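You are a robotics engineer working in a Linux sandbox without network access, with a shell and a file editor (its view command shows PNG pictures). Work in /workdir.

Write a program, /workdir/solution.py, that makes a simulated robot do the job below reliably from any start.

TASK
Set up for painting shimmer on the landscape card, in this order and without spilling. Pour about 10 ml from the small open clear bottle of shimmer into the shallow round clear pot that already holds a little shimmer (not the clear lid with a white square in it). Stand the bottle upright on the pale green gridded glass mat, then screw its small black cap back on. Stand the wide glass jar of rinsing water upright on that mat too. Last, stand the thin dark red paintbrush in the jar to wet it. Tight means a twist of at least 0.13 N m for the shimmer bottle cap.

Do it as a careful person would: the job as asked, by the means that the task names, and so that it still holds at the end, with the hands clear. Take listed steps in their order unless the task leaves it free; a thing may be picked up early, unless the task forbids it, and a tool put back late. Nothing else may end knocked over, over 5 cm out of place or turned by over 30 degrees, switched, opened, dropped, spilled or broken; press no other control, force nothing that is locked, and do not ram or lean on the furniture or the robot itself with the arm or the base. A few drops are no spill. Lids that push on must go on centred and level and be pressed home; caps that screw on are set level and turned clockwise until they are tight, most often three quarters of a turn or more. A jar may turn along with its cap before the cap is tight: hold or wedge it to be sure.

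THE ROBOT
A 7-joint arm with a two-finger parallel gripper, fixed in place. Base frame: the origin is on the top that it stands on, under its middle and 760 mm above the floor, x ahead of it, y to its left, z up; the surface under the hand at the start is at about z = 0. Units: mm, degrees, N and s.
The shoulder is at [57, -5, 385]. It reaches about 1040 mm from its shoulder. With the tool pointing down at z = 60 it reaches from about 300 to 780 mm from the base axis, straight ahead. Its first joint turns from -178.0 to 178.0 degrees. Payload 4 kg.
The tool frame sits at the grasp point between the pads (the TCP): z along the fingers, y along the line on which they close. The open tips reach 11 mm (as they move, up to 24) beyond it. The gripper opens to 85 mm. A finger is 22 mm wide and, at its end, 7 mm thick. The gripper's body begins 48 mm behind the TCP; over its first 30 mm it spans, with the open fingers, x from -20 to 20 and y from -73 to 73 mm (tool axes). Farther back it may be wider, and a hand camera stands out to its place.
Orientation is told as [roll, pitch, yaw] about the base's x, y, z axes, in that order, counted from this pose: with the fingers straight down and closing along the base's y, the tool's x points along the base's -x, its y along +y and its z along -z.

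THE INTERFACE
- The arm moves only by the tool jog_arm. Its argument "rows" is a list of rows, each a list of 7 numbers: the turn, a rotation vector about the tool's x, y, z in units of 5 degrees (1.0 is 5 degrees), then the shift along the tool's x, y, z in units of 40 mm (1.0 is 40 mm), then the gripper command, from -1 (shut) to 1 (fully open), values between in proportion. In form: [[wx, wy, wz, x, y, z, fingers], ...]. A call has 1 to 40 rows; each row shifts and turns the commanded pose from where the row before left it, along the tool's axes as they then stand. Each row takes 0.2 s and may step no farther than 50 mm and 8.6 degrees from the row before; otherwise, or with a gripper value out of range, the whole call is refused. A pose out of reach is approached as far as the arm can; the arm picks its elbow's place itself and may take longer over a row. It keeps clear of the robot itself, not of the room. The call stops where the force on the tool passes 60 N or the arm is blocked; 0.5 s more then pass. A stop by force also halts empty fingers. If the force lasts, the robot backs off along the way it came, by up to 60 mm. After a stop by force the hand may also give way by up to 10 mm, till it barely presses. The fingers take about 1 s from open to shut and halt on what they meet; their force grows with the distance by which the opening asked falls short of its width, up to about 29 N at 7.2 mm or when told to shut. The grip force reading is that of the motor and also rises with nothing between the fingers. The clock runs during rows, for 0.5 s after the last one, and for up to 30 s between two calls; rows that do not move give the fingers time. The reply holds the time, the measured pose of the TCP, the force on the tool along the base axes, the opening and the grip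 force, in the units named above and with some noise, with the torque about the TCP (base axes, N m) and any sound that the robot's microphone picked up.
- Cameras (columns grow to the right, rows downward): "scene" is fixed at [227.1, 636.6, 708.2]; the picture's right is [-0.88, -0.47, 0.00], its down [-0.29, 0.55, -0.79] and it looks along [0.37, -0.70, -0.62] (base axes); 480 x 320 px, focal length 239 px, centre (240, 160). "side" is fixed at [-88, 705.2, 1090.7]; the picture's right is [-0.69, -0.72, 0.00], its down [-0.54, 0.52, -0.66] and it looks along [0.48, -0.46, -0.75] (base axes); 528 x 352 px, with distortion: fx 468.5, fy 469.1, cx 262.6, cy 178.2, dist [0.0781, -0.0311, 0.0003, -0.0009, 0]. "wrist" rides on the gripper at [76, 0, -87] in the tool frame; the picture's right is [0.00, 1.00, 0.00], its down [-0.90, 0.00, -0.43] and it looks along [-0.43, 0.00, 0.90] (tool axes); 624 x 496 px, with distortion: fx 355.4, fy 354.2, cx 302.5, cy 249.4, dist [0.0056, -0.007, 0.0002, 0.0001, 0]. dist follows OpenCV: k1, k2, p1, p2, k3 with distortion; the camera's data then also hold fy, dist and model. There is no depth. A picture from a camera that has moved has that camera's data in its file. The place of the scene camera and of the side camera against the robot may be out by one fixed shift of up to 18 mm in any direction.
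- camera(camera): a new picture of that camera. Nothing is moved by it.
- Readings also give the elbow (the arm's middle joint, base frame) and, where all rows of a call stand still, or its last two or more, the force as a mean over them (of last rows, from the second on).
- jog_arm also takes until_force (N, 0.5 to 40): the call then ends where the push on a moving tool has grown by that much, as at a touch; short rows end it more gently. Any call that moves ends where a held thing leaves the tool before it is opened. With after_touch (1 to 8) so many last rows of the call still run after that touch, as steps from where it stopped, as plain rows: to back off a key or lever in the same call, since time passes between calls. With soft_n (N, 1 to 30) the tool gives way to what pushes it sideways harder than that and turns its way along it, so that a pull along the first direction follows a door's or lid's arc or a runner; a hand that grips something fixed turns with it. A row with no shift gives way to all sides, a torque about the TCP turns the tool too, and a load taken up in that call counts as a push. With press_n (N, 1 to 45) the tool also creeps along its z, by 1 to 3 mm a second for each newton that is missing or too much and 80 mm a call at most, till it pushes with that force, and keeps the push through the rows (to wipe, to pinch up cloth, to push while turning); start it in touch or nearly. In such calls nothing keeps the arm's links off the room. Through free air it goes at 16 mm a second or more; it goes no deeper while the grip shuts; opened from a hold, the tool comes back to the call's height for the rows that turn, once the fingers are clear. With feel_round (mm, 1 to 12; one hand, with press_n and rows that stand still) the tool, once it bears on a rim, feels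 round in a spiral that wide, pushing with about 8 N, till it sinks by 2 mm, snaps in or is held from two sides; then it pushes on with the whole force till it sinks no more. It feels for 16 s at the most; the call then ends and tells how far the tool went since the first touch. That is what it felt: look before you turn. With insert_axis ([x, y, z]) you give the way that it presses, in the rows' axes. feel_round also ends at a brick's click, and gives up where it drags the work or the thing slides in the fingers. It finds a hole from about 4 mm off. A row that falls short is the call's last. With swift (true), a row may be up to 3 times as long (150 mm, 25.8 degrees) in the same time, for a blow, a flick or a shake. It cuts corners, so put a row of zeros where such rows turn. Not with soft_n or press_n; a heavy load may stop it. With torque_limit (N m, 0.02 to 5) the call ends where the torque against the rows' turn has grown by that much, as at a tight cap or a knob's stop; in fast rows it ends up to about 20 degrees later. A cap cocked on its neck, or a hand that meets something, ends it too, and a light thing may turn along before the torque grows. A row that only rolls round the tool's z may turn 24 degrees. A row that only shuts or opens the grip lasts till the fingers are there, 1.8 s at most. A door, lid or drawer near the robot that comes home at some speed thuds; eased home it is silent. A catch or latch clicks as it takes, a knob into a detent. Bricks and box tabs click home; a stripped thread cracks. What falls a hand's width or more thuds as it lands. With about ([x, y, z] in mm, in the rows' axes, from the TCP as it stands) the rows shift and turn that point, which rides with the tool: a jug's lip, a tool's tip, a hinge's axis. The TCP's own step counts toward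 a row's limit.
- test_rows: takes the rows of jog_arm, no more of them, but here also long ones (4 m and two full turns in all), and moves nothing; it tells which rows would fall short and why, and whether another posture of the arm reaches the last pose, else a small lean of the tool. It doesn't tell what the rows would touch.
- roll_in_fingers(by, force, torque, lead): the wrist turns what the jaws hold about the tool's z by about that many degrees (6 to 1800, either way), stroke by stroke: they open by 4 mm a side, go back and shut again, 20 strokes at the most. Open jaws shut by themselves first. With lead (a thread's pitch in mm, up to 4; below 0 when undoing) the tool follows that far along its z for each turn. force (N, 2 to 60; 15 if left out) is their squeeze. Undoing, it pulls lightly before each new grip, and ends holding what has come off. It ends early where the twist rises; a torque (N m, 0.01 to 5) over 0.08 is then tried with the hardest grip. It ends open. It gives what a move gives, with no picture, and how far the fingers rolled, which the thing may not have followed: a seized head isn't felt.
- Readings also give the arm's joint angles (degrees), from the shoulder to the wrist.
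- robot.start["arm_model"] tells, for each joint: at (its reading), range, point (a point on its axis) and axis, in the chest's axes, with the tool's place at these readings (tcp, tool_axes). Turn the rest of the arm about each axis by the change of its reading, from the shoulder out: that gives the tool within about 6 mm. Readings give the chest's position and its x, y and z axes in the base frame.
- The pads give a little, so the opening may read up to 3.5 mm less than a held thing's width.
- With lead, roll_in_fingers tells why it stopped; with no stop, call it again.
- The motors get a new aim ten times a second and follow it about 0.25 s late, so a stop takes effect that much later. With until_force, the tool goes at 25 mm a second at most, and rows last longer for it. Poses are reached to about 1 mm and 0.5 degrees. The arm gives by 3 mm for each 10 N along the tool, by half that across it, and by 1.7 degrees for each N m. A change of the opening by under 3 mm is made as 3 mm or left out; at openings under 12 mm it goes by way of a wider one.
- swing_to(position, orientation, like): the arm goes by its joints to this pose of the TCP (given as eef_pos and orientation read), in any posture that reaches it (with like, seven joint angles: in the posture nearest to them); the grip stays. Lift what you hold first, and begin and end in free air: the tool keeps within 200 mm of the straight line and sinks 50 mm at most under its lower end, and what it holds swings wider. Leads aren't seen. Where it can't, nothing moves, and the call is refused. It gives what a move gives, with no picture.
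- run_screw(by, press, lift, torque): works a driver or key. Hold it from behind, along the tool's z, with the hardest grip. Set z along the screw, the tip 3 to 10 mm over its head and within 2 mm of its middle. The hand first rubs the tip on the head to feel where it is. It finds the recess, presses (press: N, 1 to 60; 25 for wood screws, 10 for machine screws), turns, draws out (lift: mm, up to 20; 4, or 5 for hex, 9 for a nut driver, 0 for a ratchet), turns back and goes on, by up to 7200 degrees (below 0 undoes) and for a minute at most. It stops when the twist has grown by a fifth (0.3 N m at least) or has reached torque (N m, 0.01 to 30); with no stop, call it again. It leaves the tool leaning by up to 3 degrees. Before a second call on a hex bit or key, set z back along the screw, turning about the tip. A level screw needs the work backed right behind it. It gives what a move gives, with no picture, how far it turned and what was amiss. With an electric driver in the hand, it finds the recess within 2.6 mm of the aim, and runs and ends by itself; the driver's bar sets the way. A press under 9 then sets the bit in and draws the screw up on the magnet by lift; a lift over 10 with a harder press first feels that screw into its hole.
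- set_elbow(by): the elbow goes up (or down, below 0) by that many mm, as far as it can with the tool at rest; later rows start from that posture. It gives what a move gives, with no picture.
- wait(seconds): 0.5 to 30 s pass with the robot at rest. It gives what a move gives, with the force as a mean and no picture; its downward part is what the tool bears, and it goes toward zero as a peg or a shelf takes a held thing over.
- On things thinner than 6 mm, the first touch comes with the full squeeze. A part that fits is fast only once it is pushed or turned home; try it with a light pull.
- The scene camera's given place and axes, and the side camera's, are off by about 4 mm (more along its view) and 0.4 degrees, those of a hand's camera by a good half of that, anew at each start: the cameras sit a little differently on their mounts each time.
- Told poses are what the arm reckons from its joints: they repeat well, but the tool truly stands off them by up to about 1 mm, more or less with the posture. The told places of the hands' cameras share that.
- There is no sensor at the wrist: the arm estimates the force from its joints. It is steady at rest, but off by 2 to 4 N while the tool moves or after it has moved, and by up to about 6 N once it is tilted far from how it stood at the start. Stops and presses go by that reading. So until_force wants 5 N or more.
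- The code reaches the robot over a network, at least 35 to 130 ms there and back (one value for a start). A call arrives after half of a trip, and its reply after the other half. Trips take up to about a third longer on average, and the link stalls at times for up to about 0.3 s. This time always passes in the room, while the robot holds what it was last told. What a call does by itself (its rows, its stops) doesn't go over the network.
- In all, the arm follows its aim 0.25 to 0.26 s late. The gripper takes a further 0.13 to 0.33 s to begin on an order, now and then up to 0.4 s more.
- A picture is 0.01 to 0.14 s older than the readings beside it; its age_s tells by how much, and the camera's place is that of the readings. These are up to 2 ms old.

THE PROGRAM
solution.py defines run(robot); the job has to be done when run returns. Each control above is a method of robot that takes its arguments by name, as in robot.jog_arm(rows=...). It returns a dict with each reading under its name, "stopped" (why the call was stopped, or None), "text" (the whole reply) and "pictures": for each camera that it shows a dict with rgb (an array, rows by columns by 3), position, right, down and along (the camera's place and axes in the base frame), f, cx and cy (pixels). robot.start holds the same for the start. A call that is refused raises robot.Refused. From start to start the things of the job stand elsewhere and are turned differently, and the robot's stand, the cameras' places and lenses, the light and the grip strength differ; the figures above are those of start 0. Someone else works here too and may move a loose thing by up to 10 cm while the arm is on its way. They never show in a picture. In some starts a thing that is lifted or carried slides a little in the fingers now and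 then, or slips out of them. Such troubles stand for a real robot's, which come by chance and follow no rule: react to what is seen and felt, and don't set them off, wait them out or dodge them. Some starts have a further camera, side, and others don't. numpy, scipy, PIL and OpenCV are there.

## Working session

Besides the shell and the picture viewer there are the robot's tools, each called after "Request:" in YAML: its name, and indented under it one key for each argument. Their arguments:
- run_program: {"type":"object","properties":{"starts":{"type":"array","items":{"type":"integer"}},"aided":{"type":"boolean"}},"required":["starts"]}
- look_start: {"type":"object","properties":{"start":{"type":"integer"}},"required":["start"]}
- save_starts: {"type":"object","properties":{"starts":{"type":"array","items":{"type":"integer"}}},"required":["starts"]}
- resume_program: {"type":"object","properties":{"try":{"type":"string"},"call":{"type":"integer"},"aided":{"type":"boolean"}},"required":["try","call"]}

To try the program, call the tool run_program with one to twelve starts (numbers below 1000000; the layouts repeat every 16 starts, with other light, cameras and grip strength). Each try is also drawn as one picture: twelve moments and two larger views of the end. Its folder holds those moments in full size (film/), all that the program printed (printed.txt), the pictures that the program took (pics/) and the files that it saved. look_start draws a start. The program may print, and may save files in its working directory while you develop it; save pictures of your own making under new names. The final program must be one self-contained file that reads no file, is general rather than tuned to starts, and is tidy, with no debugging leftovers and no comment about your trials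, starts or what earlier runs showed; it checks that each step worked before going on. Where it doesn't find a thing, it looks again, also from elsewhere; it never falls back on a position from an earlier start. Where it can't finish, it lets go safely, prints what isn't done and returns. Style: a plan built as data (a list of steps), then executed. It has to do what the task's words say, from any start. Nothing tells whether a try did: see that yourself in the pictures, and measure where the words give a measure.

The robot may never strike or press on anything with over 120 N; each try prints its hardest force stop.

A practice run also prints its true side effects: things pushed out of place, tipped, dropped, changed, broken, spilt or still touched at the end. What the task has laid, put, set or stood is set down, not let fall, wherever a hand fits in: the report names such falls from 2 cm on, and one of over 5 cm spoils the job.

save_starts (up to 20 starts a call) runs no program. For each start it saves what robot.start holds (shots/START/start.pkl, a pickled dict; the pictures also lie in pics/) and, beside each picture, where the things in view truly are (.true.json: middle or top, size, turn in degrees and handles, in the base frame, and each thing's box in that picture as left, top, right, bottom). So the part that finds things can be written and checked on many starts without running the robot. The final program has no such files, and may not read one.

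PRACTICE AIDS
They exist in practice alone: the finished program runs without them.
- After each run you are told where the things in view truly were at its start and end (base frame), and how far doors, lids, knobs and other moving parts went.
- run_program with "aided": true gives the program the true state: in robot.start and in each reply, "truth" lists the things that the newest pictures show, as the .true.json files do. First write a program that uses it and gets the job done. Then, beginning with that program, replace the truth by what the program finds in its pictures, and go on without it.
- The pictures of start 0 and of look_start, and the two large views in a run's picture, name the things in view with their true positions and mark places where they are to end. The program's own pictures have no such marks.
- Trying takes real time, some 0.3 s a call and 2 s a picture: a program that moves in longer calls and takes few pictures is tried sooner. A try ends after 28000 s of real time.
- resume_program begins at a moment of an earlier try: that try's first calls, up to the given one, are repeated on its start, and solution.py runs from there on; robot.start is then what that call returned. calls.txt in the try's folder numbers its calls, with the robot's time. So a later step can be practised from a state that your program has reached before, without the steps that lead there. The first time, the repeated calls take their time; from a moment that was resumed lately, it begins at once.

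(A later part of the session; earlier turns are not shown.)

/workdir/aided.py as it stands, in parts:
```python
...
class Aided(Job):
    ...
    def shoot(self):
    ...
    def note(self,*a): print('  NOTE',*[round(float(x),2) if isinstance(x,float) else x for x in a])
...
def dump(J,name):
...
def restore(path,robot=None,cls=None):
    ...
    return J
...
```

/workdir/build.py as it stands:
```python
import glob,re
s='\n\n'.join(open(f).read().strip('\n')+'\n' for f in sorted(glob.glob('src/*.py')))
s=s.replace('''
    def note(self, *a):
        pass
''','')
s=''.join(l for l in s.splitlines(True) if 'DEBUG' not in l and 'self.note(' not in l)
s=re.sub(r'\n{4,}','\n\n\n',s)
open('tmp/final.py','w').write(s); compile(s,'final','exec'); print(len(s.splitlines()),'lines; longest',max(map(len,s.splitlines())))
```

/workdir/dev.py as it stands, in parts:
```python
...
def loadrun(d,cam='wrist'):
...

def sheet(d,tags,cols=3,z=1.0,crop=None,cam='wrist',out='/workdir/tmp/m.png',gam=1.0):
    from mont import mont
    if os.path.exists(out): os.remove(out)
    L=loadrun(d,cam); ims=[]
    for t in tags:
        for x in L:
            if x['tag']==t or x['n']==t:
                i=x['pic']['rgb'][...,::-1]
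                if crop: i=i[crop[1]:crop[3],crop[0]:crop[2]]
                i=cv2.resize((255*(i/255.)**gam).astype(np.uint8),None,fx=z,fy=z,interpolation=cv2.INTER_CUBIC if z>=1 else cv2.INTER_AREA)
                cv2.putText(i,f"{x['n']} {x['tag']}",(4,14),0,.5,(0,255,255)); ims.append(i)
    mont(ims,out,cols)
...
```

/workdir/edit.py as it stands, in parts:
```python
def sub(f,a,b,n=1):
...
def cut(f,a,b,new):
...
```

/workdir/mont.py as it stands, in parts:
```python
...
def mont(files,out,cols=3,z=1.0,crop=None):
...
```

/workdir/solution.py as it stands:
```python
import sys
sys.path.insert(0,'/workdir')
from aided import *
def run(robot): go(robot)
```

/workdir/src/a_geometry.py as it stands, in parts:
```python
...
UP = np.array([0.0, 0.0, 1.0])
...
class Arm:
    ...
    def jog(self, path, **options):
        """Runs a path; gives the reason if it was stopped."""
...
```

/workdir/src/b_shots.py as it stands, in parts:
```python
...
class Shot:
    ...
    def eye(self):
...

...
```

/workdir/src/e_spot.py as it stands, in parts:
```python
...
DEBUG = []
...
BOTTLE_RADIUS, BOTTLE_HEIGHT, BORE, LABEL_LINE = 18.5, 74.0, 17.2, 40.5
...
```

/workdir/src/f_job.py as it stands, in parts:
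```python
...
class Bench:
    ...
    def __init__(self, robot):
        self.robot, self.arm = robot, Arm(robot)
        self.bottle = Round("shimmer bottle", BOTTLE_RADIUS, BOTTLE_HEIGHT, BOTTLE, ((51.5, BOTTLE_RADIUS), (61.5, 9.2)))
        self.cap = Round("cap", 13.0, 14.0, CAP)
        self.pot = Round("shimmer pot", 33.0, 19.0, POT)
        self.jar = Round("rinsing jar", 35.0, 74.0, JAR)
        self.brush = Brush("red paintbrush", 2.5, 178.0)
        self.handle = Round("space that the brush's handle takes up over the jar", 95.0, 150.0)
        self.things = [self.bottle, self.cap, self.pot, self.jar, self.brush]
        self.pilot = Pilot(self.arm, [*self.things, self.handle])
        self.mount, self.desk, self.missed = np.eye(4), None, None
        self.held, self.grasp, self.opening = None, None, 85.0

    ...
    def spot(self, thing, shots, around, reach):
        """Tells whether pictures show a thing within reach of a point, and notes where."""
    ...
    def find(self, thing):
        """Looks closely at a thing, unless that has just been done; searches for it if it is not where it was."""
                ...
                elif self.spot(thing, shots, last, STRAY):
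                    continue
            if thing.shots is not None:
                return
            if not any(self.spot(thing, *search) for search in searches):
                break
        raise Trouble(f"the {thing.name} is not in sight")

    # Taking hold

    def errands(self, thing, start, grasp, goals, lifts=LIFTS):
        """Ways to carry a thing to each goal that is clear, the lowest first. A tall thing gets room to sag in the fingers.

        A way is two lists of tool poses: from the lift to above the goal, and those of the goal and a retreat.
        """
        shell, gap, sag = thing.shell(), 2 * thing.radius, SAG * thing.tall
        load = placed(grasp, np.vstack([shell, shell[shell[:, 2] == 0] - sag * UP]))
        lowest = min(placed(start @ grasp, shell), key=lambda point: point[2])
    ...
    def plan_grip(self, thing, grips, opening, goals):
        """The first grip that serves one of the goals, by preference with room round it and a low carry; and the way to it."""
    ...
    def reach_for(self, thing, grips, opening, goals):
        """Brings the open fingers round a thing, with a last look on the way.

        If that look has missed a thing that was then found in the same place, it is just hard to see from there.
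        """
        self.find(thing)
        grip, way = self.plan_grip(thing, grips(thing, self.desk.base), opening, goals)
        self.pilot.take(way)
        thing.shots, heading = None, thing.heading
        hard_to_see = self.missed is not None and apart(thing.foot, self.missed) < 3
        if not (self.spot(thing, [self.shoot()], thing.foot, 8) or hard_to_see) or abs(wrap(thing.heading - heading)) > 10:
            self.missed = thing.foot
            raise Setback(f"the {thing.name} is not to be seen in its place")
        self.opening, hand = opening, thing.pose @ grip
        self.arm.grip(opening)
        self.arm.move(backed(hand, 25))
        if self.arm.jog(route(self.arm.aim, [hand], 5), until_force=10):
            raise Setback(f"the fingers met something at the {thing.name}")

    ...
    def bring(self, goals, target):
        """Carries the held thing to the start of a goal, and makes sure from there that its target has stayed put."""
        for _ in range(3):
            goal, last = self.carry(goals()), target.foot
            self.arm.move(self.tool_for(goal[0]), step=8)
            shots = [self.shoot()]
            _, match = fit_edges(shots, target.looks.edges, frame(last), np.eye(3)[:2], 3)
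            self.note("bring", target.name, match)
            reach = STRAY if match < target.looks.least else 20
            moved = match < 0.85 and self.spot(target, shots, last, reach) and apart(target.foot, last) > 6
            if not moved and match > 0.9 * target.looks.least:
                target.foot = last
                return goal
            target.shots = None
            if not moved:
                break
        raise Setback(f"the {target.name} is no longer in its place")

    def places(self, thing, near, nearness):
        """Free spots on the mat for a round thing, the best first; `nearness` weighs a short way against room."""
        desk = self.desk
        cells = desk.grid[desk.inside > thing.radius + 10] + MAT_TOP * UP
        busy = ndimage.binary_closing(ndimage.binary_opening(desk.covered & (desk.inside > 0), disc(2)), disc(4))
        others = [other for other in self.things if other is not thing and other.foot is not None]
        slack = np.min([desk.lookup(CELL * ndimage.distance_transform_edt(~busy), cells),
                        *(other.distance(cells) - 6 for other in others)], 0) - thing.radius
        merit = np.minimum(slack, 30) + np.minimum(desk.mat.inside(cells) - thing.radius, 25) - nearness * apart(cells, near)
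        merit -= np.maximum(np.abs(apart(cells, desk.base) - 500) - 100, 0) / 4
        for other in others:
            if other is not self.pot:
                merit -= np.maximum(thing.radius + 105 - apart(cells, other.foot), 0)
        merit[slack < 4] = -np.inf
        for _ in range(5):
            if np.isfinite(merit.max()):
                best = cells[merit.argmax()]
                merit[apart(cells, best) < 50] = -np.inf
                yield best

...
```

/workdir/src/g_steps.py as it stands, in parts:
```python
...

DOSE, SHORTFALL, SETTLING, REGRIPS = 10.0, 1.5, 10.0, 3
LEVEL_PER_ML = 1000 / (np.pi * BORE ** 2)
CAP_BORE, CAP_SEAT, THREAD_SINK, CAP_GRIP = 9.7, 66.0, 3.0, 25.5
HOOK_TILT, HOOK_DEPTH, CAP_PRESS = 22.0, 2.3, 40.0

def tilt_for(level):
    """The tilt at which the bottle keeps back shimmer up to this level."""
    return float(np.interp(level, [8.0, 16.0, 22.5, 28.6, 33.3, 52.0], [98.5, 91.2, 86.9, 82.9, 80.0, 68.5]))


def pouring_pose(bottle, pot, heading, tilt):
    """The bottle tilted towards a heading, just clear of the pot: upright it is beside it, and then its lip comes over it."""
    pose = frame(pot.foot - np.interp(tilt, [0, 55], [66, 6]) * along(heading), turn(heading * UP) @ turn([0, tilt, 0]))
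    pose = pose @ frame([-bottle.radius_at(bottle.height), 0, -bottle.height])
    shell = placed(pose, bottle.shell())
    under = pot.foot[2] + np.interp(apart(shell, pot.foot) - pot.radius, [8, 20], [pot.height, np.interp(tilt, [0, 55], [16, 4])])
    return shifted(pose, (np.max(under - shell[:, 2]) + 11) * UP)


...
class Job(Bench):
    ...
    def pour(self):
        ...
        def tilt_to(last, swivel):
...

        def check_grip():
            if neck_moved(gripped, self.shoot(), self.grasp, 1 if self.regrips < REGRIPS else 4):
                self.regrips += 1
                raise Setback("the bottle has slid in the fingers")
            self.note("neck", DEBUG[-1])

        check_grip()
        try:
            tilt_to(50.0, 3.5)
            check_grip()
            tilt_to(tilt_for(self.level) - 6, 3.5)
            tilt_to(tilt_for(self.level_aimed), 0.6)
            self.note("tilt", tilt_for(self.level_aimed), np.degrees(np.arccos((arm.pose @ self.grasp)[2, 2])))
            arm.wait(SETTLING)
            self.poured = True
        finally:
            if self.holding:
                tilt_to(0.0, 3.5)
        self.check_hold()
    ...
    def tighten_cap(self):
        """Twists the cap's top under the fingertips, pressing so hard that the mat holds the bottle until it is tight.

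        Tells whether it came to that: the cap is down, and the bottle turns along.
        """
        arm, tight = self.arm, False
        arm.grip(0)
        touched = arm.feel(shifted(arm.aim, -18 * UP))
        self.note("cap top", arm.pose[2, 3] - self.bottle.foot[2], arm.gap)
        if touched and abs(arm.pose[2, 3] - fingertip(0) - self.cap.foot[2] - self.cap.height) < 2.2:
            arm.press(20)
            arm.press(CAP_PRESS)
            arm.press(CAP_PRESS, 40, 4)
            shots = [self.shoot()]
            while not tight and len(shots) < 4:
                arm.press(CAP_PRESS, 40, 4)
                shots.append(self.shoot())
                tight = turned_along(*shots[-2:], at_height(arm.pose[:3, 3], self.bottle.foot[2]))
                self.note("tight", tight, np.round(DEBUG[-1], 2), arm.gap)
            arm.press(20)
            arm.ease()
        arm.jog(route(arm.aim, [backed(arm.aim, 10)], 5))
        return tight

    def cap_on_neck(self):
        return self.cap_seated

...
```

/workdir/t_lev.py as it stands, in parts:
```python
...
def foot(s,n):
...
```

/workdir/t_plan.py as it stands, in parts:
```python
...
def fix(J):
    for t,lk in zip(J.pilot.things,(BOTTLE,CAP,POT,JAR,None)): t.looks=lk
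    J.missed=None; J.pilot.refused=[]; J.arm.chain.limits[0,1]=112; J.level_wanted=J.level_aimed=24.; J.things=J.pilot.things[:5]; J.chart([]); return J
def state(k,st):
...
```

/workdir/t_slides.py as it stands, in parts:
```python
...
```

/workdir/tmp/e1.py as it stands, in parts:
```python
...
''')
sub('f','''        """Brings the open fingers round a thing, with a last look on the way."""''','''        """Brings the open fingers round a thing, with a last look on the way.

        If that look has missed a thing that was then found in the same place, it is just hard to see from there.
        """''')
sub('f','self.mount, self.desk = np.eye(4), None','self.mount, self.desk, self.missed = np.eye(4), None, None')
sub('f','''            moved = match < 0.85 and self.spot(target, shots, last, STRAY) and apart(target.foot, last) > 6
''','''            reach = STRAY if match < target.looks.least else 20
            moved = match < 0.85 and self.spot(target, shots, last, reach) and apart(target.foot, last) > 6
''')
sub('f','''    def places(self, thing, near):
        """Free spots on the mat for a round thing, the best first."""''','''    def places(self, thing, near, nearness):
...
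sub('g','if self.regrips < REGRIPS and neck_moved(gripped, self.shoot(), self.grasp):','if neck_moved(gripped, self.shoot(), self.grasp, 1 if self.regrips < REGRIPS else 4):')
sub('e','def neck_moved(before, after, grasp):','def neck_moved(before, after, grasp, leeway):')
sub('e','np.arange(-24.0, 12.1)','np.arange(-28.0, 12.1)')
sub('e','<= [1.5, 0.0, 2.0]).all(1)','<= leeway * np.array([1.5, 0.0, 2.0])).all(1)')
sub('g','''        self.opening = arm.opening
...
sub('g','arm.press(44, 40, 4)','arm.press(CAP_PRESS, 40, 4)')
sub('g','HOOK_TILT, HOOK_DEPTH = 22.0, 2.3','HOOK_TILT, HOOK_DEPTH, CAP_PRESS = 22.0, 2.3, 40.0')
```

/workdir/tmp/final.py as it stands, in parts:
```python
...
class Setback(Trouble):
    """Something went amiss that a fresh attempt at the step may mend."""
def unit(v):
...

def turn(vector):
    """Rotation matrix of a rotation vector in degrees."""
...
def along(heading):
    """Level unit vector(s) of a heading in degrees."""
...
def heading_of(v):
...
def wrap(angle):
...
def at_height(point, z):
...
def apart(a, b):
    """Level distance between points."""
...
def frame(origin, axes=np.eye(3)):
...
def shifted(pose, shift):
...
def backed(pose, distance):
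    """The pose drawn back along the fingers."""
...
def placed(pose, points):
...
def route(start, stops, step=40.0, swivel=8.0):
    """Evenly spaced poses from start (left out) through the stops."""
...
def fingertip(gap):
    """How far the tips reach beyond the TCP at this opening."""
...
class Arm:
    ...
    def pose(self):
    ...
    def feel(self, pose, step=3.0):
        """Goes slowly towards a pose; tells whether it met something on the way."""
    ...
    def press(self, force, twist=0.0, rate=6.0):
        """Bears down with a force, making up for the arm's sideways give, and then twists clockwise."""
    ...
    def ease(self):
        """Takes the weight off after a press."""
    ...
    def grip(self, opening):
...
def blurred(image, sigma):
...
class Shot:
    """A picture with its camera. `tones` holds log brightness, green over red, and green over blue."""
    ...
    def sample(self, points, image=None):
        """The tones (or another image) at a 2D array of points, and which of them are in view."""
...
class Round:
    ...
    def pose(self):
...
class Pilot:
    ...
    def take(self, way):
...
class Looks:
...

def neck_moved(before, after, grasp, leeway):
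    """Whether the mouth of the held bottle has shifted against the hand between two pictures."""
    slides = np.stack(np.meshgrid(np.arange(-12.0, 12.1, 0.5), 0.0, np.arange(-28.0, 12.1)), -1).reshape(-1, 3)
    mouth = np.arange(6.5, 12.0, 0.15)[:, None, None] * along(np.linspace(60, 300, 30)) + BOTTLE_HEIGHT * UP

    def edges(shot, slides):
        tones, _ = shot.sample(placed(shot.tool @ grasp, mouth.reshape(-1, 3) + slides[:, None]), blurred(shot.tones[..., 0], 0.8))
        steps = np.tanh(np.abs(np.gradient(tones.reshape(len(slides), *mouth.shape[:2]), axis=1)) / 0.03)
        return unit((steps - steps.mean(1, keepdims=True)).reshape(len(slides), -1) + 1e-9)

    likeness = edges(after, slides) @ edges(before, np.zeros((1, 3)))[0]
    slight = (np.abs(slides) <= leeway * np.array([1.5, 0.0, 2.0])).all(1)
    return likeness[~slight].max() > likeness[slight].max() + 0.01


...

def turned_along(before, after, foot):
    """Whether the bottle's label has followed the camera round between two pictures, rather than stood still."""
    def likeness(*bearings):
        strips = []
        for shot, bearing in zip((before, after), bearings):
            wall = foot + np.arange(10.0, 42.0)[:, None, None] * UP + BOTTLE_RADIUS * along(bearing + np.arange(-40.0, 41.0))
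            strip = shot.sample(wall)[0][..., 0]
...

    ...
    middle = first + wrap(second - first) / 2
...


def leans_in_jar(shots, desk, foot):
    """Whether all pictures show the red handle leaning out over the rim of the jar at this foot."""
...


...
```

```bash
cd /workdir && python - <<'E'
from edit import *
cut('e','def turned_along(','def leans_in_jar(','''def label_turn(before, after, foot):
    """By how many degrees the bottle's label has followed the camera clockwise between two pictures."""
    def strip(shot, offset):
        bearings = heading_of(shot.eye - foot) + offset + np.arange(-40.0, 41.0)
        tones = shot.sample(foot + np.arange(10.0, 42.0)[:, None, None] * UP + BOTTLE_RADIUS * along(bearings))[0][..., 0]
        tones = np.tanh((blurred(tones, 2) - blurred(tones, 8)) / 0.1)
        return unit((tones - tones.mean(1, keepdims=True)).ravel())

    swing = wrap(heading_of(before.eye - foot) - heading_of(after.eye - foot))
    return max(np.arange(-6.0, swing + 6), key=lambda t: strip(before, (t - swing) / 2) @ strip(after, (swing - t) / 2))


''')
cut('g','''        """Twists the cap's top''','''    def cap_on_neck''','''        """Twists the cap's top under the fingertips, pressing so hard that the mat holds the bottle until it is tight.

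        Tells whether it came to that: the cap is down, and the bottle gives way to the twist.
        """
        arm, turned = self.arm, 0.0
        arm.grip(0)
        touched = arm.feel(shifted(arm.aim, -18 * UP))
        self.note("cap top", arm.pose[2, 3] - self.bottle.foot[2], arm.gap)
        if touched and abs(arm.pose[2, 3] - fingertip(0) - self.cap.foot[2] - self.cap.height) < 2.2:
            arm.press(20)
            arm.press(CAP_PRESS)
            arm.press(CAP_PRESS, 40, 4)
            shots = [self.shoot()]
            while turned < GIVE and len(shots) < 4:
                arm.press(CAP_PRESS, 40, 4)
                shots.append(self.shoot())
                turned += label_turn(*shots[-2:], at_height(arm.pose[:3, 3], self.bottle.foot[2]))
                self.note("turned", turned, arm.gap)
            arm.press(20)
            arm.ease()
        arm.jog(route(arm.aim, [backed(arm.aim, 10)], 5))
        return turned >= GIVE

''')
sub('g','HOOK_TILT, HOOK_DEPTH, CAP_PRESS = 22.0, 2.3, 40.0','HOOK_TILT, HOOK_DEPTH = 22.0, 2.3\nCAP_PRESS, GIVE = 45.0, 10.0')
E
cat > t_turn.py <<'E'
from aided import *
for s in (0,1,2,3,6,7,9,10,11,12,14,15):
    d=f'runs/030_start{s}'; J=restore(d+'/state_survey.pkl'); L=[x for x in loadrun(d) if x['tag']=='screw_cap:tighten_cap'][:12]; out=[]
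    S=[]
    for x in L:
        sh=Shot(x['pic'],x['pose'],0); sh.camera=sh.told@J.mount; S.append(sh)
    for a,b,sa,sb in zip(L,L[1:],S,S[1:]):
        if b['n']-a['n']==2: out.append(f"{label_turn(sa,sb,at_height(b['pose'][:3,3],5)):.0f}/{wrap(a['T']['shimmer bottle']['yaw']-b['T']['shimmer bottle']['yaw']):.0f}")
        else: out.append('|')
    print(s,*out)
E
python t_turn.py; grep -B12 -A3 "no longer" runs/030_start12/log.txt | grep -E "NOTE|SPOT|HELD|camera" | cut -c1-150; for s in 0 1 2 3 6 7 9 10 11 12 14 15; do echo "$s $(grep -E 'NOTE (level|tilt|bring shimmer pot)|HELD shimmer bottle \[' runs/030_start$s/log.txt | sed 's/  NOTE //; s/  HELD shimmer bottle//; s/bring shimmer//' | grep -v -E '^ \[ ?-?[01]\.[0-9]? +-?[01]\.[0-9]? +-?[01]\.[0-9]? *\]' | tr '\n' ';')"; done; python t_slides.py 30
```

```text
0 10/7 9/8 10/7 | 14/7 13/9 13/9 | 7/8 7/7 11/9
1 9/6 8/7 8/7 | 13/12
2 36/38
3 39/39
6 38/38
7 30/32
9 40/39
10 33/11
11 3/8 6/7 8/7 | 7/7 8/8 13/6 | 6/7 6/7 11/7
12 7/7 6/7 7/7 | 6/7 34/8 4/7 | 4/7 19/7 8/7
14 7/8 10/7 9/7 | 6/7 5/7 8/6 | 11/7 6/6 9/7
15 40/39
#51 camera wrist pour:pour
  HELD shimmer bottle [-0.1 -0.5 -0.1] 0 0
#57 camera wrist pour:bring
  HELD shimmer bottle [-0.4 -0.3 -1.1] 1 0
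  NOTE bring shimmer pot 0.38
  SPOT pot 130.0 MISS [0.3, 0.29] [0.9 0.1]
#433 camera wrist wet_brush:close_views
#436 camera wrist wet_brush:close_views
  SPOT jar 30 ok [0.73, 0.23] [1.  2.1]
0 level 34.09 poured 0.0; pot 0.84;tilt 86.36 86.3;level 24.85 poured 8.59;
1 level 44.89 poured 0.0; pot 0.8;tilt 79.49 79.5;level 32.24 poured 11.76;
2 level 38.36 poured 0.0; [-2.6  0.3  0.8] 0 0; pot 0.85; [-2.6  0.3  0.8] 0 0; [-3.4  0.2  1.4] 50 50;tilt 83.56 83.5;level 27.42 poured 10.17;
3 level 39.14 poured 0.0; pot 0.51;tilt 83.05 82.9;level 27.71 poured 10.62;
6 level 38.57 poured 0.0; pot 0.74;level 38.22 poured 0.32; pot 0.65;tilt 83.42 83.3;level 27.77 poured 10.03;
7 level 34.46 poured 0.0; pot 0.99;tilt 86.11 86.1;level 22.2 poured 11.39;
9 level 34.27 poured 0.0; pot 0.87;tilt 86.24 86.3;level 22.42 poured 11.01;
10 level 38.87 poured 0.0; [ 0.8 -2.5  1.2] 0 0; [-1.1 -2.2  0.3] 1 0; pot 0.54;tilt 83.22 83.3;level 26.81 poured 11.2;
11 level 36.18 poured 0.0; pot 0.95;level 35.67 poured 0.48; pot 0.78;tilt 84.98 84.9;level 23.98 poured 11.34;
12 level 34.73 poured 0.0; pot 0.38;level 34.23 poured 0.47; pot 0.47;tilt 85.93 85.8;level 24.95 poured 9.09;
14 level 38.25 poured 0.0; pot 0.88;tilt 83.63 83.4;level 27.35 poured 10.13;
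15 level 45.03 poured 0.0; [ 0.  -2.1  0. ] 0 0; pot 0.71;tilt 79.4 79.5;level 34.73 poured 9.57;
030_start0 B+5
030_start1 B+5 J+5
030_start10 B+5 J+5
030_start11 B+5 B+0
030_start12 B+5 B-0 J+5
030_start14 B+5
030_start15 B+4 J+5
030_start2 (bottle [-3.4  0.2  1.4] 0) B+8 J+6
030_start3 B+5 J+5
030_start6 B+5 B+0 J+5
030_start7 B+5 J+5
030_start9 B+5 J+5
```

```bash
cd /workdir && grep -B8 "has slid" runs/030_start6/log.txt runs/030_start11/log.txt -h | grep -E "HELD|camera" ; grep -h "NOTE neck" runs/030_start*/log.txt | sed -E 's/np.float(32|64)//g; s/array//; s/  NOTE neck //; s/([0-9]\.[0-9]{2})[0-9]+/\1/g' | tr '\n' ' '; python - <<'E'
from dev import *
from mont import mont
ims=[]
for s,tags in ((12,['pour:bring']),(3,['pour:bring']),(6,['pour:pour','pour:check_grip']),(11,['pour:pour','pour:check_grip'])):
    L=loadrun(f'runs/030_start{s}')
    for t in tags:
        x=[x for x in L if x['tag']==t][0]; i=x['pic']['rgb'][...,::-1].copy(); cv2.putText(i,f"{s} {x['n']} {t}",(4,14),0,.5,(0,255,255)); ims.append(i)
mont(ims,'tmp/m.png',3)
E
```

```text
#64 camera wrist pour:check_grip
  HELD shimmer bottle [0.2 0.2 0.2] 0 0
#66 camera wrist pour:check_grip
  HELD shimmer bottle [-0.2 -0.1  0.1] 50 50
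#252 camera wrist wet_brush:close_views
#255 camera wrist wet_brush:close_views
#59 camera wrist pour:check_grip
  HELD shimmer bottle [0.1 0.3 0.4] 1 0
#61 camera wrist pour:check_grip
  HELD shimmer bottle [-0.7 -0.3 -0.1] 51 50
(([ 0.5,  0. , -1. ]), (0.62), (0.47)) (([0., 0., 0.]), (0.55), (0.43)) (([ 0.,  0., -1.]), (0.58), (0.46)) (([ 0.,  0., -1.]), (0.55), (0.44)) (([0.5, 0. , 0. ]), (0.45), (0.36)) (([0., 0., 0.]), (0.54), (0.42)) (([-0.5,  0. ,  0. ]), (0.47), (0.43)) (([-0.5,  0. ,  1. ]), (0.48), (0.33)) (([0., 0., 0.]), (0.43), (0.28)) (([0., 0., 0.]), (0.52), (0.38)) (([0., 0., 0.]), (0.45), (0.36)) (([0., 0., 0.]), (0.70), (0.48)) (([ 0.5,  0. , -1. ]), (0.37), (0.33)) (([-1.,  0.,  2.]), (0.22), (0.21)) (([-0.5,  0. ,  1. ]), (0.46), (0.41)) (([-0.5,  0. , -2. ]), (0.56), (0.54)) (([-0.5,  0. , -2. ]), (0.53), (0.52)) (([ 0.,  0., -1.]), (0.57), (0.44)) (([0., 0., 0.]), (0.69), (0.49)) (([0., 0., 0.]), (0.66), (0.46)) (([0., 0., 0.]), (0.65), (0.32)) (([0., 0., 0.]), (0.50), (0.38)) (([0., 0., 0.]), (0.66), (0.47)) (([0., 0., 0.]), (0.67), (0.49)) (([0., 0., 0.]), (0.40), (0.32)) (([0., 0., 0.]), (0.48), (0.41)) 
```

View /workdir/tmp/m.png

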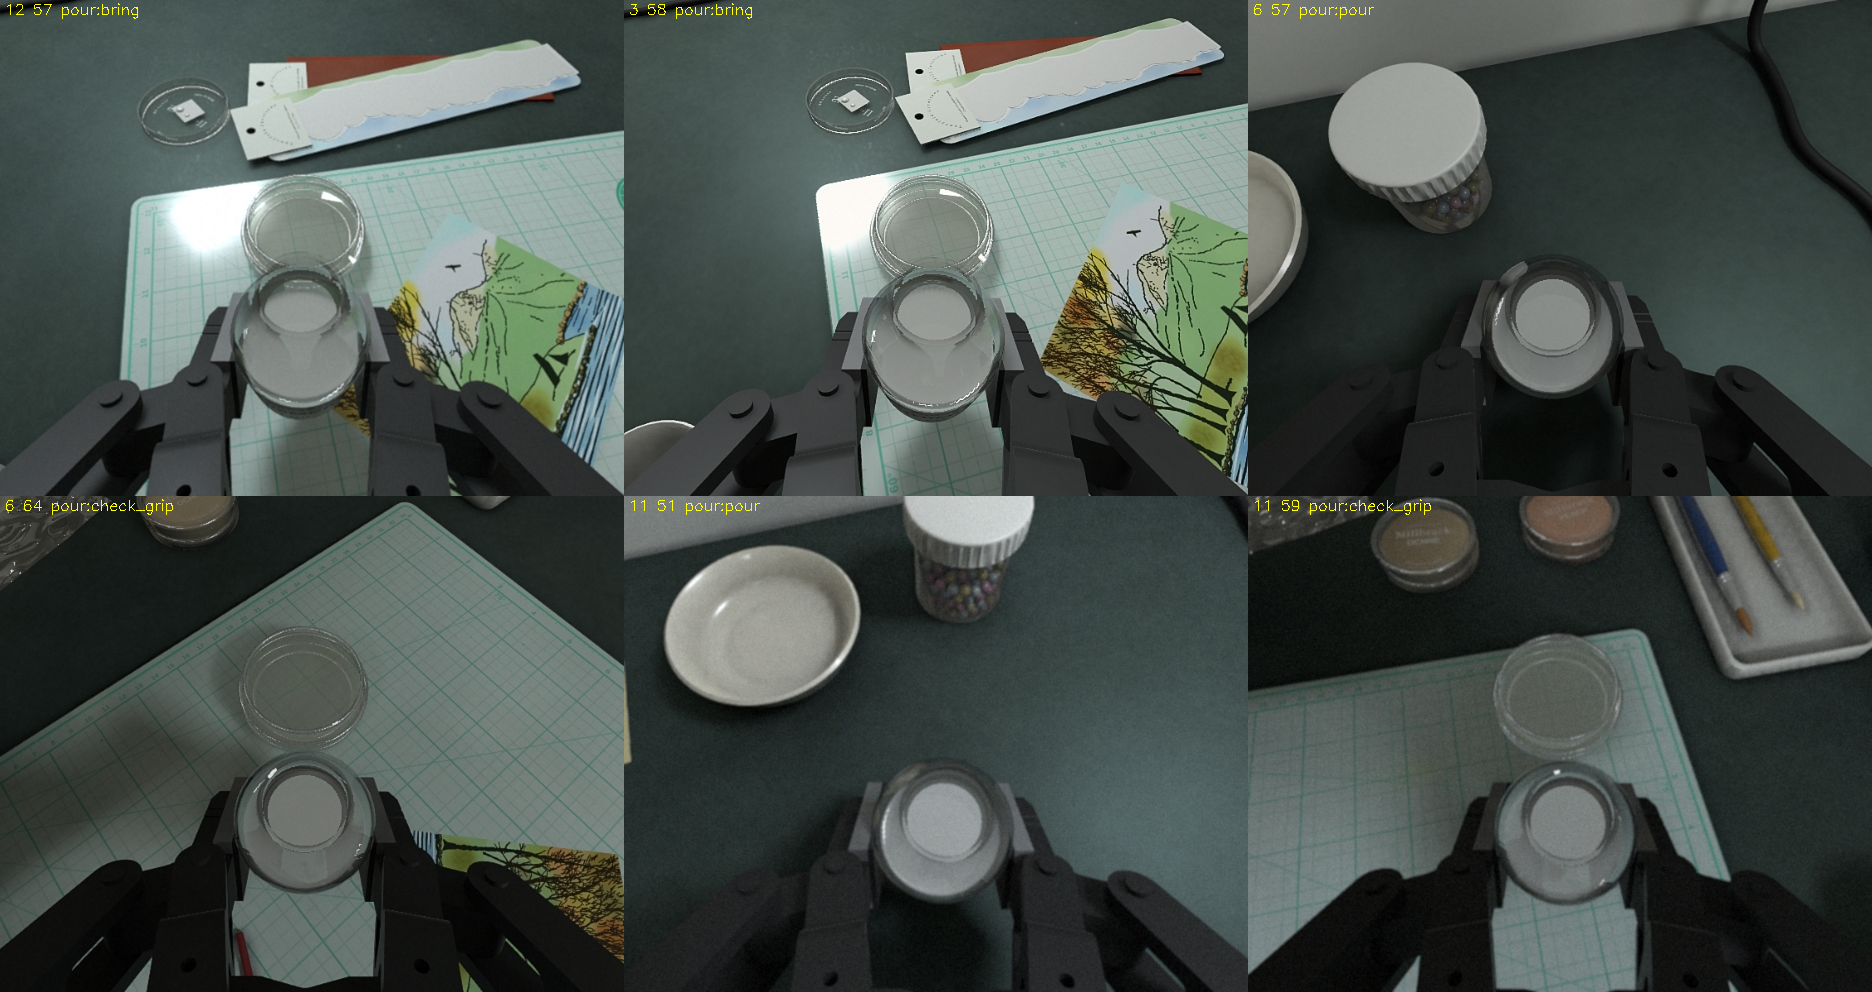

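```bash
cd /workdir && cat > t_neck.py <<'E'
from aided import *
np.set_printoptions(precision=2,suppress=True,linewidth=200)
import pickle
D=[]
for d in sorted(glob.glob('runs/029_start*')+glob.glob('runs/03[0-9]_start*')):
    if not os.path.exists(d+'/state_survey.pkl'): continue
    J=restore(d+'/state_survey.pkl'); L=[x for x in loadrun(d) if x['tag'] in('pour:pour','pour:check_grip')]
    for x in L:
        sh=Shot(x['pic'],x['pose'],36.5); sh.camera=sh.told@J.mount; t=x['T'].get('shimmer bottle')
        if t is None: continue
        if x['tag']=='pour:pour':
            ref=sh; h=heading_of(x['pose'][:3,2]); grasp=np.linalg.inv(x['pose'])@frame(np.array(t['centre'])-37*UP,turn(h*UP)); grasp[1,3]=0; k=0
        else:
            k+=1; P=x['pose']@grasp; true=(np.array(t['centre'])-placed(P,[0,0,37]))@P[:3,:3]
            D.append((d[5:],x['n'],k,ref,sh,grasp,true))
pickle.dump(D,open('tmp/neck.pkl','wb'))
for d,n,k,ref,sh,grasp,true in D:
    r=neck_moved(ref,sh,grasp,1); s,a,b=DEBUG[-1]
    if b>a-0.03 or np.linalg.norm(true)>2.5: print(d,n,k,true.round(1),r,s,round(float(a),2),round(float(b),2))
print(len(D))
E
python t_neck.py
```

```text
029_start12 55 1 [  0.4  -0.4 -10.6] True [-0.5  0.  -8. ] 0.32 0.53
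029_start2 59 1 [  0.3  -0.3 -13.6] True [  0.5   0.  -12. ] 0.24 0.47
029_start2 94 2 [-1.5  0.6 -0.5] False [-1.  0.  0.] 0.52 0.5
029_start4 63 2 [ 0.2 -0.   0.1] False [ 0.5  0.  -2. ] 0.43 0.41
030_start10 61 1 [-2.2  1.3 -1.1] False [0. 0. 1.] 0.51 0.43
030_start11 61 2 [-1.2  0.3 -0.5] True [-0.5  0.   9. ] 0.18 0.25
030_start14 59 2 [ 0.7 -0.4  0.5] False [ 1.  0. -2.] 0.35 0.34
030_start15 59 1 [-1.6  0.5  0.6] False [-1.  0.  2.] 0.22 0.21
030_start2 59 1 [-1.1 -0.3 -2.6] False [-0.5  0.  -2. ] 0.58 0.58
030_start2 61 2 [-1.1 -0.2 -3.6] False [-0.5  0.  -2. ] 0.54 0.53
030_start6 66 2 [-0.1  0.1 -0.3] True [-0.5  0.  11. ] 0.36 0.4
58
```

```bash
cd /workdir && python - <<'E'
from edit import *
sub('e','def neck_moved(before, after, grasp, leeway):','def neck_moved(before, after, grasp):')
sub('e','"""Whether the mouth of the held bottle has shifted against the hand between two pictures."""','"""How much better a shift of the held bottle\'s mouth against the hand explains two pictures than no shift does."""')
sub('e','<= leeway * np.array([1.5, 0.0, 2.0])).all(1)','<= [1.5, 0.0, 2.0]).all(1)')
sub('e','return likeness[~slight].max() > likeness[slight].max() + 0.01','return likeness[~slight].max() - likeness[slight].max()')
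cut('g','        def check_grip():','            tilt_to(tilt_for(self.level) - 6','''        def check_grip(doubt):
            if neck_moved(gripped, self.shoot(), self.grasp) > doubt + 0.02 * self.regrips:
                self.regrips += 1
                raise Setback("the bottle has slid in the fingers")
            self.note("neck", DEBUG[-1])

        check_grip(0.02)
        try:
            tilt_to(50.0, 3.5)
            check_grip(0.1)
''')
sub('g','DOSE, SHORTFALL, SETTLING, REGRIPS = 10.0, 1.5, 10.0, 3','DOSE, SHORTFALL, SETTLING = 10.0, 1.5, 10.0')
sub('g','[98.5, 91.2, 86.9, 82.9, 80.0, 68.5]','[98.5, 91.0, 86.6, 82.6, 79.8, 68.5]')
sub('g','np.interp(tilt, [0, 55], [66, 6])','np.interp(tilt, [0, 55], [78, 6])')
cut('f','''        """Brings the open fingers round a thing''','''        self.opening, hand = opening''','''        """Brings the open fingers round a thing, with a last look on the way."""
        self.find(thing)
        grip, way = self.plan_grip(thing, grips(thing, self.desk.base), opening, goals)
        self.pilot.take(way)
        thing.shots, heading = None, thing.heading
        if not self.spot(thing, [self.shoot()], thing.foot, 8):
            self.miss(thing)
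        if abs(wrap(thing.heading - heading)) > 10:
            raise Setback(f"the {thing.name} has been turned")
''')
sub('f','''    # Taking hold
''','''    def miss(self, thing):
        """Breaks off to look for a thing afresh. One that was missed in this very place before is just hard to see there."""
        if not any(other is thing and apart(thing.foot, place) < 3 for other, place in self.missed):
            self.missed.append((thing, thing.foot))
            thing.shots = None
            raise Setback(f"the {thing.name} is not to be seen in its place")

    # Taking hold
''')
sub('f','self.mount, self.desk, self.missed = np.eye(4), None, None','self.mount, self.desk, self.missed = np.eye(4), None, []')
cut('f','''            moved = match < 0.85 and''','''    def places(''','''            if match > 0.85 or not self.spot(target, shots, last, reach) or apart(target.foot, last) < 6:
                target.foot = last
                if match < 0.9 * target.looks.least:
                    self.miss(target)
                return goal
            target.shots = None
        raise Setback(f"the {target.name} does not stay in its place")

''')
E
cat t_hold3.py | head -30; sed -i 's/J.missed=None/J.missed=[]/' t_plan.py; python t_hold3.py 2>&1 | tail -12
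```

```text
from t_hold import *
np.set_printoptions(precision=2,suppress=True,linewidth=200)
slides=np.stack(np.meshgrid(np.arange(-12,12.1,0.5),[0.],np.arange(-24,12.1,1.0)),-1).reshape(-1,3)
def likes(before,after,grasp,span=120):
    ring=np.arange(6.5,12,0.15)[:,None,None]*along(180+np.linspace(-span,span,30))+74*UP
    def edges(shot,slides):
        points=placed(shot.tool@grasp,ring.reshape(-1,3)+slides[:,None])
        tones=shot.sample(points,blurred(shot.tones[...,0],0.8))[0].reshape(len(slides),*ring.shape[:2])
        e=np.tanh(np.abs(np.gradient(tones,axis=1))/0.03)
        return unit((e-e.mean(1,keepdims=True)).reshape(len(slides),-1)+1e-9)
    return edges(after,slides)@edges(before,np.zeros((1,3)))[0]
zone=lambda c:(np.abs(slides-c)<=[1.5,1,2.5]).all(1)
for k in range(4,16):
    L=[d for d in D if d[0].startswith(f'21/{k}/')]; ref=L[0]; grasp=np.linalg.inv(ref[1].tool)@ref[2]
    out=[]
    for name,s,pose,off in L[1:6]:
        t0=time.time(); like=likes(ref[1],s,grasp); true=(off-ref[3])*[1,0,1] if k==7 else np.zeros(3)
        inside=like[zone(true)].max(); far=like[~zone(true)].max()
        tp=[like[zone(true+5*np.array([np.cos(a),0,np.sin(a)]))].max() for a in np.radians(np.arange(0,360,45))]
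        b=slides[like.argmax()]
        out.append(f'{b[0]:4.1f},{b[2]:3.0f} {inside:.2f}/{far:.2f}/{max(tp):.2f}')
    print(k,' | '.join(out),round(time.time()-t0,1))
4  0.0,  0 0.63/0.49/0.49 |  0.0,  0 0.60/0.47/0.47 |  0.5, -1 0.61/0.48/0.48 |  0.0,  0 0.44/0.39/0.39 |  0.0,  0 0.52/0.46/0.43 0.2
5  0.0,  0 0.65/0.44/0.44 |  0.0,  0 0.51/0.44/0.44 |  0.0,  0 0.50/0.38/0.38 |  0.0,  0 0.42/0.36/0.36 |  0.5, -1 0.39/0.34/0.34 0.2
6  0.0,  0 0.60/0.44/0.44 |  0.0,  0 0.54/0.39/0.39 |  0.0,  0 0.46/0.37/0.35 | -0.5,  1 0.40/0.31/0.31 |  0.0,  0 0.45/0.33/0.33 0.2
7  0.0, -5 0.72/0.67/0.67 |  0.0, -5 0.67/0.63/0.63 |  2.0,-17 0.21/0.28/0.24 |  0.0, -6 0.59/0.51/0.51 |  0.0, -6 0.58/0.54/0.54 0.2
8  0.0,  0 0.59/0.35/0.35 |  0.0,  0 0.52/0.38/0.38 |  0.0,  0 0.54/0.41/0.41 |  0.5, -1 0.45/0.38/0.36 |  0.0,  0 0.49/0.36/0.36 0.2
9  0.0,  0 0.51/0.39/0.38 |  0.0,  0 0.47/0.39/0.37 |  0.0,  0 0.57/0.44/0.42 | -0.5,  2 0.44/0.39/0.39 |  2.0, -3 0.38/0.38/0.38 0.2
10  0.0,  0 0.50/0.32/0.29 |  0.0,  0 0.46/0.33/0.33 |  0.0,  0 0.49/0.32/0.26 | -3.0, 12 0.22/0.24/0.23 | -2.0, 12 0.20/0.26/0.21 0.2
11  0.0,  0 0.57/0.43/0.43 |  0.0,  0 0.46/0.36/0.36 |  0.0,  0 0.51/0.37/0.37 |  0.0,  0 0.45/0.34/0.34 |  0.0,  0 0.44/0.37/0.37 0.2
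12 -0.5,  0 0.65/0.46/0.46 | -0.5,  0 0.59/0.49/0.49 | -0.5,  0 0.58/0.49/0.49 | -0.5,  0 0.35/0.30/0.27 | -1.0,  2 0.43/0.40/0.33 0.2
13  0.0,  0 0.70/0.51/0.51 |  0.0,  0 0.69/0.51/0.51 |  0.0,  0 0.29/0.21/0.21 |  0.0,  0 0.26/0.22/0.22 |  0.0,  0 0.22/0.19/0.19 0.2
14  0.0,  0 0.53/0.41/0.38 |  0.0,  0 0.43/0.40/0.40 |  0.0,  0 0.51/0.41/0.41 |  0.0,  0 0.50/0.42/0.42 |  0.0,  0 0.50/0.40/0.38 0.2
15  0.0,  0 0.80/0.59/0.59 |  0.0,  0 0.76/0.58/0.58 |  0.0,  0 0.37/0.35/0.32 |  0.0,  2 0.47/0.44/0.44 |  0.0, -1 0.53/0.49/0.49 0.2
```

```bash
cd /workdir && python build.py && cp tmp/final.py solution.py
```

```text
1688 lines; longest 141
```

Request:
run_program:
  starts: [112,123,124,126]

```text
start 112: the program ran to its end; ended at 407 s after 225 calls; force stops 0; side effects: none; picture: runs/031_start112/film.png
truly, at the start (base frame, mm): shimmer bottle middle [727.0, 102.0, 37.0], turned 4.0 degrees; clear shimmer pot middle [464.0, 205.0, 15.0], turned 30.0 degrees; glass craft mat middle [370.0, 111.0, 3.0], turned -45.0 degrees; rinsing jar middle [632.0, 446.0, 37.0], turned -133.0 degrees; fine red paintbrush middle [279.0, 144.0, 7.0], turned 4.0 degrees; sealed leaf stamp pack middle [508.0, 565.0, 390.0], turned -45.0 degrees; white mixing cup middle [559.0, 255.0, 20.0], turned -45.0 degrees; peach pastel lid middle [289.0, 407.0, 12.0], turned 58.0 degrees; brush pot middle [498.0, 513.0, 48.0], turned -45.0 degrees; blue paintbrush middle [355.0, 455.0, 9.0], turned -45.0 degrees; peach pastel pan middle [289.0, 407.0, 7.0], turned 58.0 degrees; white brush tray middle [371.0, 470.0, 7.0], turned -45.0 degrees; yellow paintbrush middle [382.0, 481.0, 8.0], turned -45.0 degrees; landscape card middle [415.0, 78.0, 7.0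], turned -91.0 degrees; ochre pastel lid middle [229.0, 338.0, 12.0], turned 41.0 degrees; with love foam sticker middle [647.0, 336.0, 1.0], turned -42.0 degrees
truly, at the end (base frame, mm): shimmer bottle middle [513.0, 134.0, 42.0], turned -75.0 degrees; clear shimmer pot middle [464.0, 205.0, 15.0], turned 30.0 degrees; glass craft mat middle [370.0, 111.0, 3.0], turned -45.0 degrees; rinsing jar middle [376.0, 271.0, 42.0], turned -93.0 degrees; fine red paintbrush middle [357.0, 289.0, 78.0], turned -49.0 degrees; ochre pastel lid middle [229.0, 338.0, 12.0], turned 41.0 degrees; ochre pastel pan middle [229.0, 338.0, 7.0], turned 41.0 degrees; peach pastel lid middle [289.0, 407.0, 12.0], turned 58.0 degrees; shimmer bottle cap middle [513.0, 134.0, 75.0], turned 148.0 degrees; peach pastel pan middle [289.0, 407.0, 7.0], turned 58.0 degrees; landscape card middle [415.0, 78.0, 7.0], turned -91.0 degrees; empty cellophane sleeve middle [101.0, 312.0, 1.0], its own corners [[31.0, 278.0, 0.0], [104.0, 234.0, 1.0], [171.0, 346.0, 2.0], [98.0, 389.0, 2.0]], 100% lying open; blue paintbrush middle [355.0, 455.0, 9.0], turned -45.0 degrees; white brush tray middle [371.0, 470.0, 7.0], turned -45.0 degrees; white mixing cup middle [559.0, 255.0, 20.0], turned -45.0 degrees; yellow paintbrush middle [382.0, 481.0, 8.0], turned -45.0 degrees
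Done: look over the desk.
Done: pour about 10 ml of shimmer into the pot.
Done: stand the bottle on the mat.
Done: set the cap on the bottle.
Done: screw the cap tight.
Done: stand the jar on the mat.
Setback: the arm did not get through (stopped in row 12: the held thing left the tool; the commanded pose is now the measured one).
Done: stand the brush in the jar.

start 123: the program ran to its end; ended at 529 s after 261 calls; force stops 0; side effects: none; picture: runs/031_start123/film.png
truly, at the start (base frame, mm): shimmer bottle middle [475.0, 560.0, 37.0], turned 8.0 degrees; clear shimmer pot middle [143.0, 409.0, 15.0], turned 157.0 degrees; glass craft mat middle [283.0, 290.0, 3.0], turned 0.0 degrees; rinsing jar middle [214.0, 607.0, 37.0], turned -158.0 degrees; fine red paintbrush middle [226.0, 191.0, 7.0], turned 148.0 degrees; shimmer bottle cap middle [400.0, 30.0, 7.0], turned 0.0 degrees; red rubber stamp strip middle [544.0, 277.0, 2.0], turned -9.0 degrees; cloud stencil pack middle [524.0, 272.0, 4.0], turned 9.0 degrees; landscape card middle [338.0, 298.0, 7.0], turned -46.0 degrees
truly, at the end (base frame, mm): shimmer bottle middle [226.0, 394.0, 42.0], turned -44.0 degrees; clear shimmer pot middle [143.0, 409.0, 15.0], turned 157.0 degrees; glass craft mat middle [283.0, 290.0, 3.0], turned 0.0 degrees; rinsing jar middle [397.0, 407.0, 42.0], turned -157.0 degrees; fine red paintbrush middle [420.0, 417.0, 78.0], turned -158.0 degrees; shimmer bottle cap middle [226.0, 394.0, 75.0], turned 73.0 degrees; landscape card middle [338.0, 298.0, 7.0], turned -46.0 degrees; cloud stencil pack middle [524.0, 272.0, 4.0], turned 9.0 degrees; red rubber stamp strip middle [544.0, 277.0, 2.0], turned -9.0 degrees; clear pot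 lid middle [533.0, 435.0, 5.0], turned -134.0 degrees; small glaze swatch middle [536.0, 434.0, 3.0], turned 28.0 degrees; white mixing cup middle [315.0, 525.0, 20.0], turned 0.0 degrees; with love foam sticker middle [320.0, 645.0, 1.0], turned 3.0 degrees; ochre pastel lid middle [23.0, 351.0, 12.0], turned 86.0 degrees; small bead dish middle [430.0, 665.0, 12.0], turned 0.0 degrees; ochre pastel pan middle [23.0, 351.0, 7.0], turned 86.0 degrees
Done: look over the desk.
Setback: the bottle has slid in the fingers.
Done: pour about 10 ml of shimmer into the pot.
Done: stand the bottle on the mat.
Done: set the cap on the bottle.
Done: screw the cap tight.
Done: stand the jar on the mat.
Setback: the red paintbrush is not in the fingers.
Done: stand the brush in the jar.

start 124: the program ran to its end; ended at 453 s after 233 calls; force stops 0; side effects: none; picture: runs/031_start124/film.png
truly, at the start (base frame, mm): shimmer bottle middle [429.0, 623.0, 37.0], turned 34.0 degrees; clear shimmer pot middle [466.0, 473.0, 15.0], turned 53.0 degrees; glass craft mat middle [333.0, 390.0, 3.0], turned 0.0 degrees; rinsing jar middle [261.0, 733.0, 37.0], turned 116.0 degrees; fine red paintbrush middle [384.0, 230.0, 7.0], turned 10.0 degrees; shimmer bottle cap middle [450.0, 130.0, 7.0], turned 0.0 degrees
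truly, at the end (base frame, mm): shimmer bottle middle [356.0, 517.0, 42.0], turned 86.0 degrees; clear shimmer pot middle [466.0, 473.0, 15.0], turned 53.0 degrees; glass craft mat middle [333.0, 390.0, 3.0], turned 0.0 degrees; rinsing jar middle [214.0, 506.0, 42.0], turned 116.0 degrees; fine red paintbrush middle [189.0, 513.0, 78.0], turned -15.0 degrees; ochre pastel lid middle [73.0, 451.0, 12.0], turned 86.0 degrees; ochre pastel pan middle [73.0, 451.0, 7.0], turned 86.0 degrees; peach pastel lid middle [67.0, 542.0, 12.0], turned 103.0 degrees; peach pastel pan middle [67.0, 542.0, 7.0], turned 103.0 degrees; shimmer bottle cap middle [356.0, 517.0, 75.0], turned -168.0 degrees; blue paintbrush middle [80.0, 623.0, 9.0], turned 0.0 degrees; empty cellophane sleeve middle [1.0, 342.0, 1.0], its own corners [[-24.0, 269.0, 0.0], [58.0, 289.0, 1.0], [26.0, 415.0, 2.0], [-56.0, 395.0, 2.0]], 100% lying open; white brush tray middle [80.0, 645.0, 7.0], turned 0.0 degrees; yellow paintbrush middle [80.0, 660.0, 8.0], turned 0.0 degrees; blank card middle [-125.0, 490.0, 0.0], turned 88.0 degrees; landscape card middle [388.0, 398.0, 7.0], turned -46.0 degrees
Done: look over the desk.
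Done: pour about 10 ml of shimmer into the pot.
Done: stand the bottle on the mat.
Done: set the cap on the bottle.
Done: screw the cap tight.
Done: stand the jar on the mat.
Setback: the red paintbrush is not in the fingers.
Done: stand the brush in the jar.

start 126: the program ran to its end; ended at 472 s after 234 calls; force stops 0; side effects: none; picture: runs/031_start126/film.png
truly, at the start (base frame, mm): shimmer bottle middle [734.0, 473.0, 37.0], turned 56.0 degrees; clear shimmer pot middle [524.0, 395.0, 15.0], turned 10.0 degrees; glass craft mat middle [383.0, 290.0, 3.0], turned 0.0 degrees; rinsing jar middle [296.0, 540.0, 37.0], turned 88.0 degrees; fine red paintbrush middle [294.0, 207.0, 7.0], turned -105.0 degrees; landscape card middle [438.0, 298.0, 7.0], turned -46.0 degrees; cloud stencil pack middle [624.0, 272.0, 4.0], turned 9.0 degrees; red rubber stamp strip middle [644.0, 277.0, 2.0], turned -9.0 degrees; shimmer bottle cap middle [500.0, 30.0, 7.0], turned 0.0 degrees
truly, at the end (base frame, mm): shimmer bottle middle [440.0, 419.0, 42.0], turned -152.0 degrees; clear shimmer pot middle [524.0, 395.0, 15.0], turned 10.0 degrees; glass craft mat middle [383.0, 290.0, 3.0], turned 0.0 degrees; rinsing jar middle [299.0, 407.0, 42.0], turned 88.0 degrees; fine red paintbrush middle [287.0, 430.0, 78.0], turned -62.0 degrees; ochre pastel lid middle [123.0, 351.0, 12.0], turned 86.0 degrees; ochre pastel pan middle [123.0, 351.0, 7.0], turned 86.0 degrees; blue paintbrush middle [130.0, 523.0, 9.0], turned 0.0 degrees; white brush tray middle [130.0, 545.0, 7.0], turned 0.0 degrees; yellow paintbrush middle [130.0, 560.0, 8.0], turned 0.0 degrees; shimmer bottle cap middle [440.0, 419.0, 75.0], turned -167.0 degrees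; sealed leaf stamp pack middle [160.0, 708.0, 390.0], turned 0.0 degrees; brush pot middle [190.0, 665.0, 48.0], turned 0.0 degrees; white mixing cup middle [415.0, 525.0, 20.0], turned 0.0 degrees; empty cellophane sleeve middle [51.0, 242.0, 1.0], its own corners [[26.0, 169.0, 0.0], [108.0, 189.0, 1.0], [76.0, 315.0, 2.0], [-6.0, 295.0, 2.0]], 100% lying open; landscape card middle [438.0, 298.0, 7.0], turned -46.0 degrees
truly, parts that move: heat tool switch slides from 0 (shut) to 12 (open) mm: 0 at the start, 0 to 0 on the way, 0 at the end
Done: look over the desk.
Setback: the bottle has slid in the fingers.
Done: pour about 10 ml of shimmer into the pot.
Done: stand the bottle on the mat.
Done: set the cap on the bottle.
Done: screw the cap tight.
Done: stand the jar on the mat.
Done: stand the brush in the jar.
```

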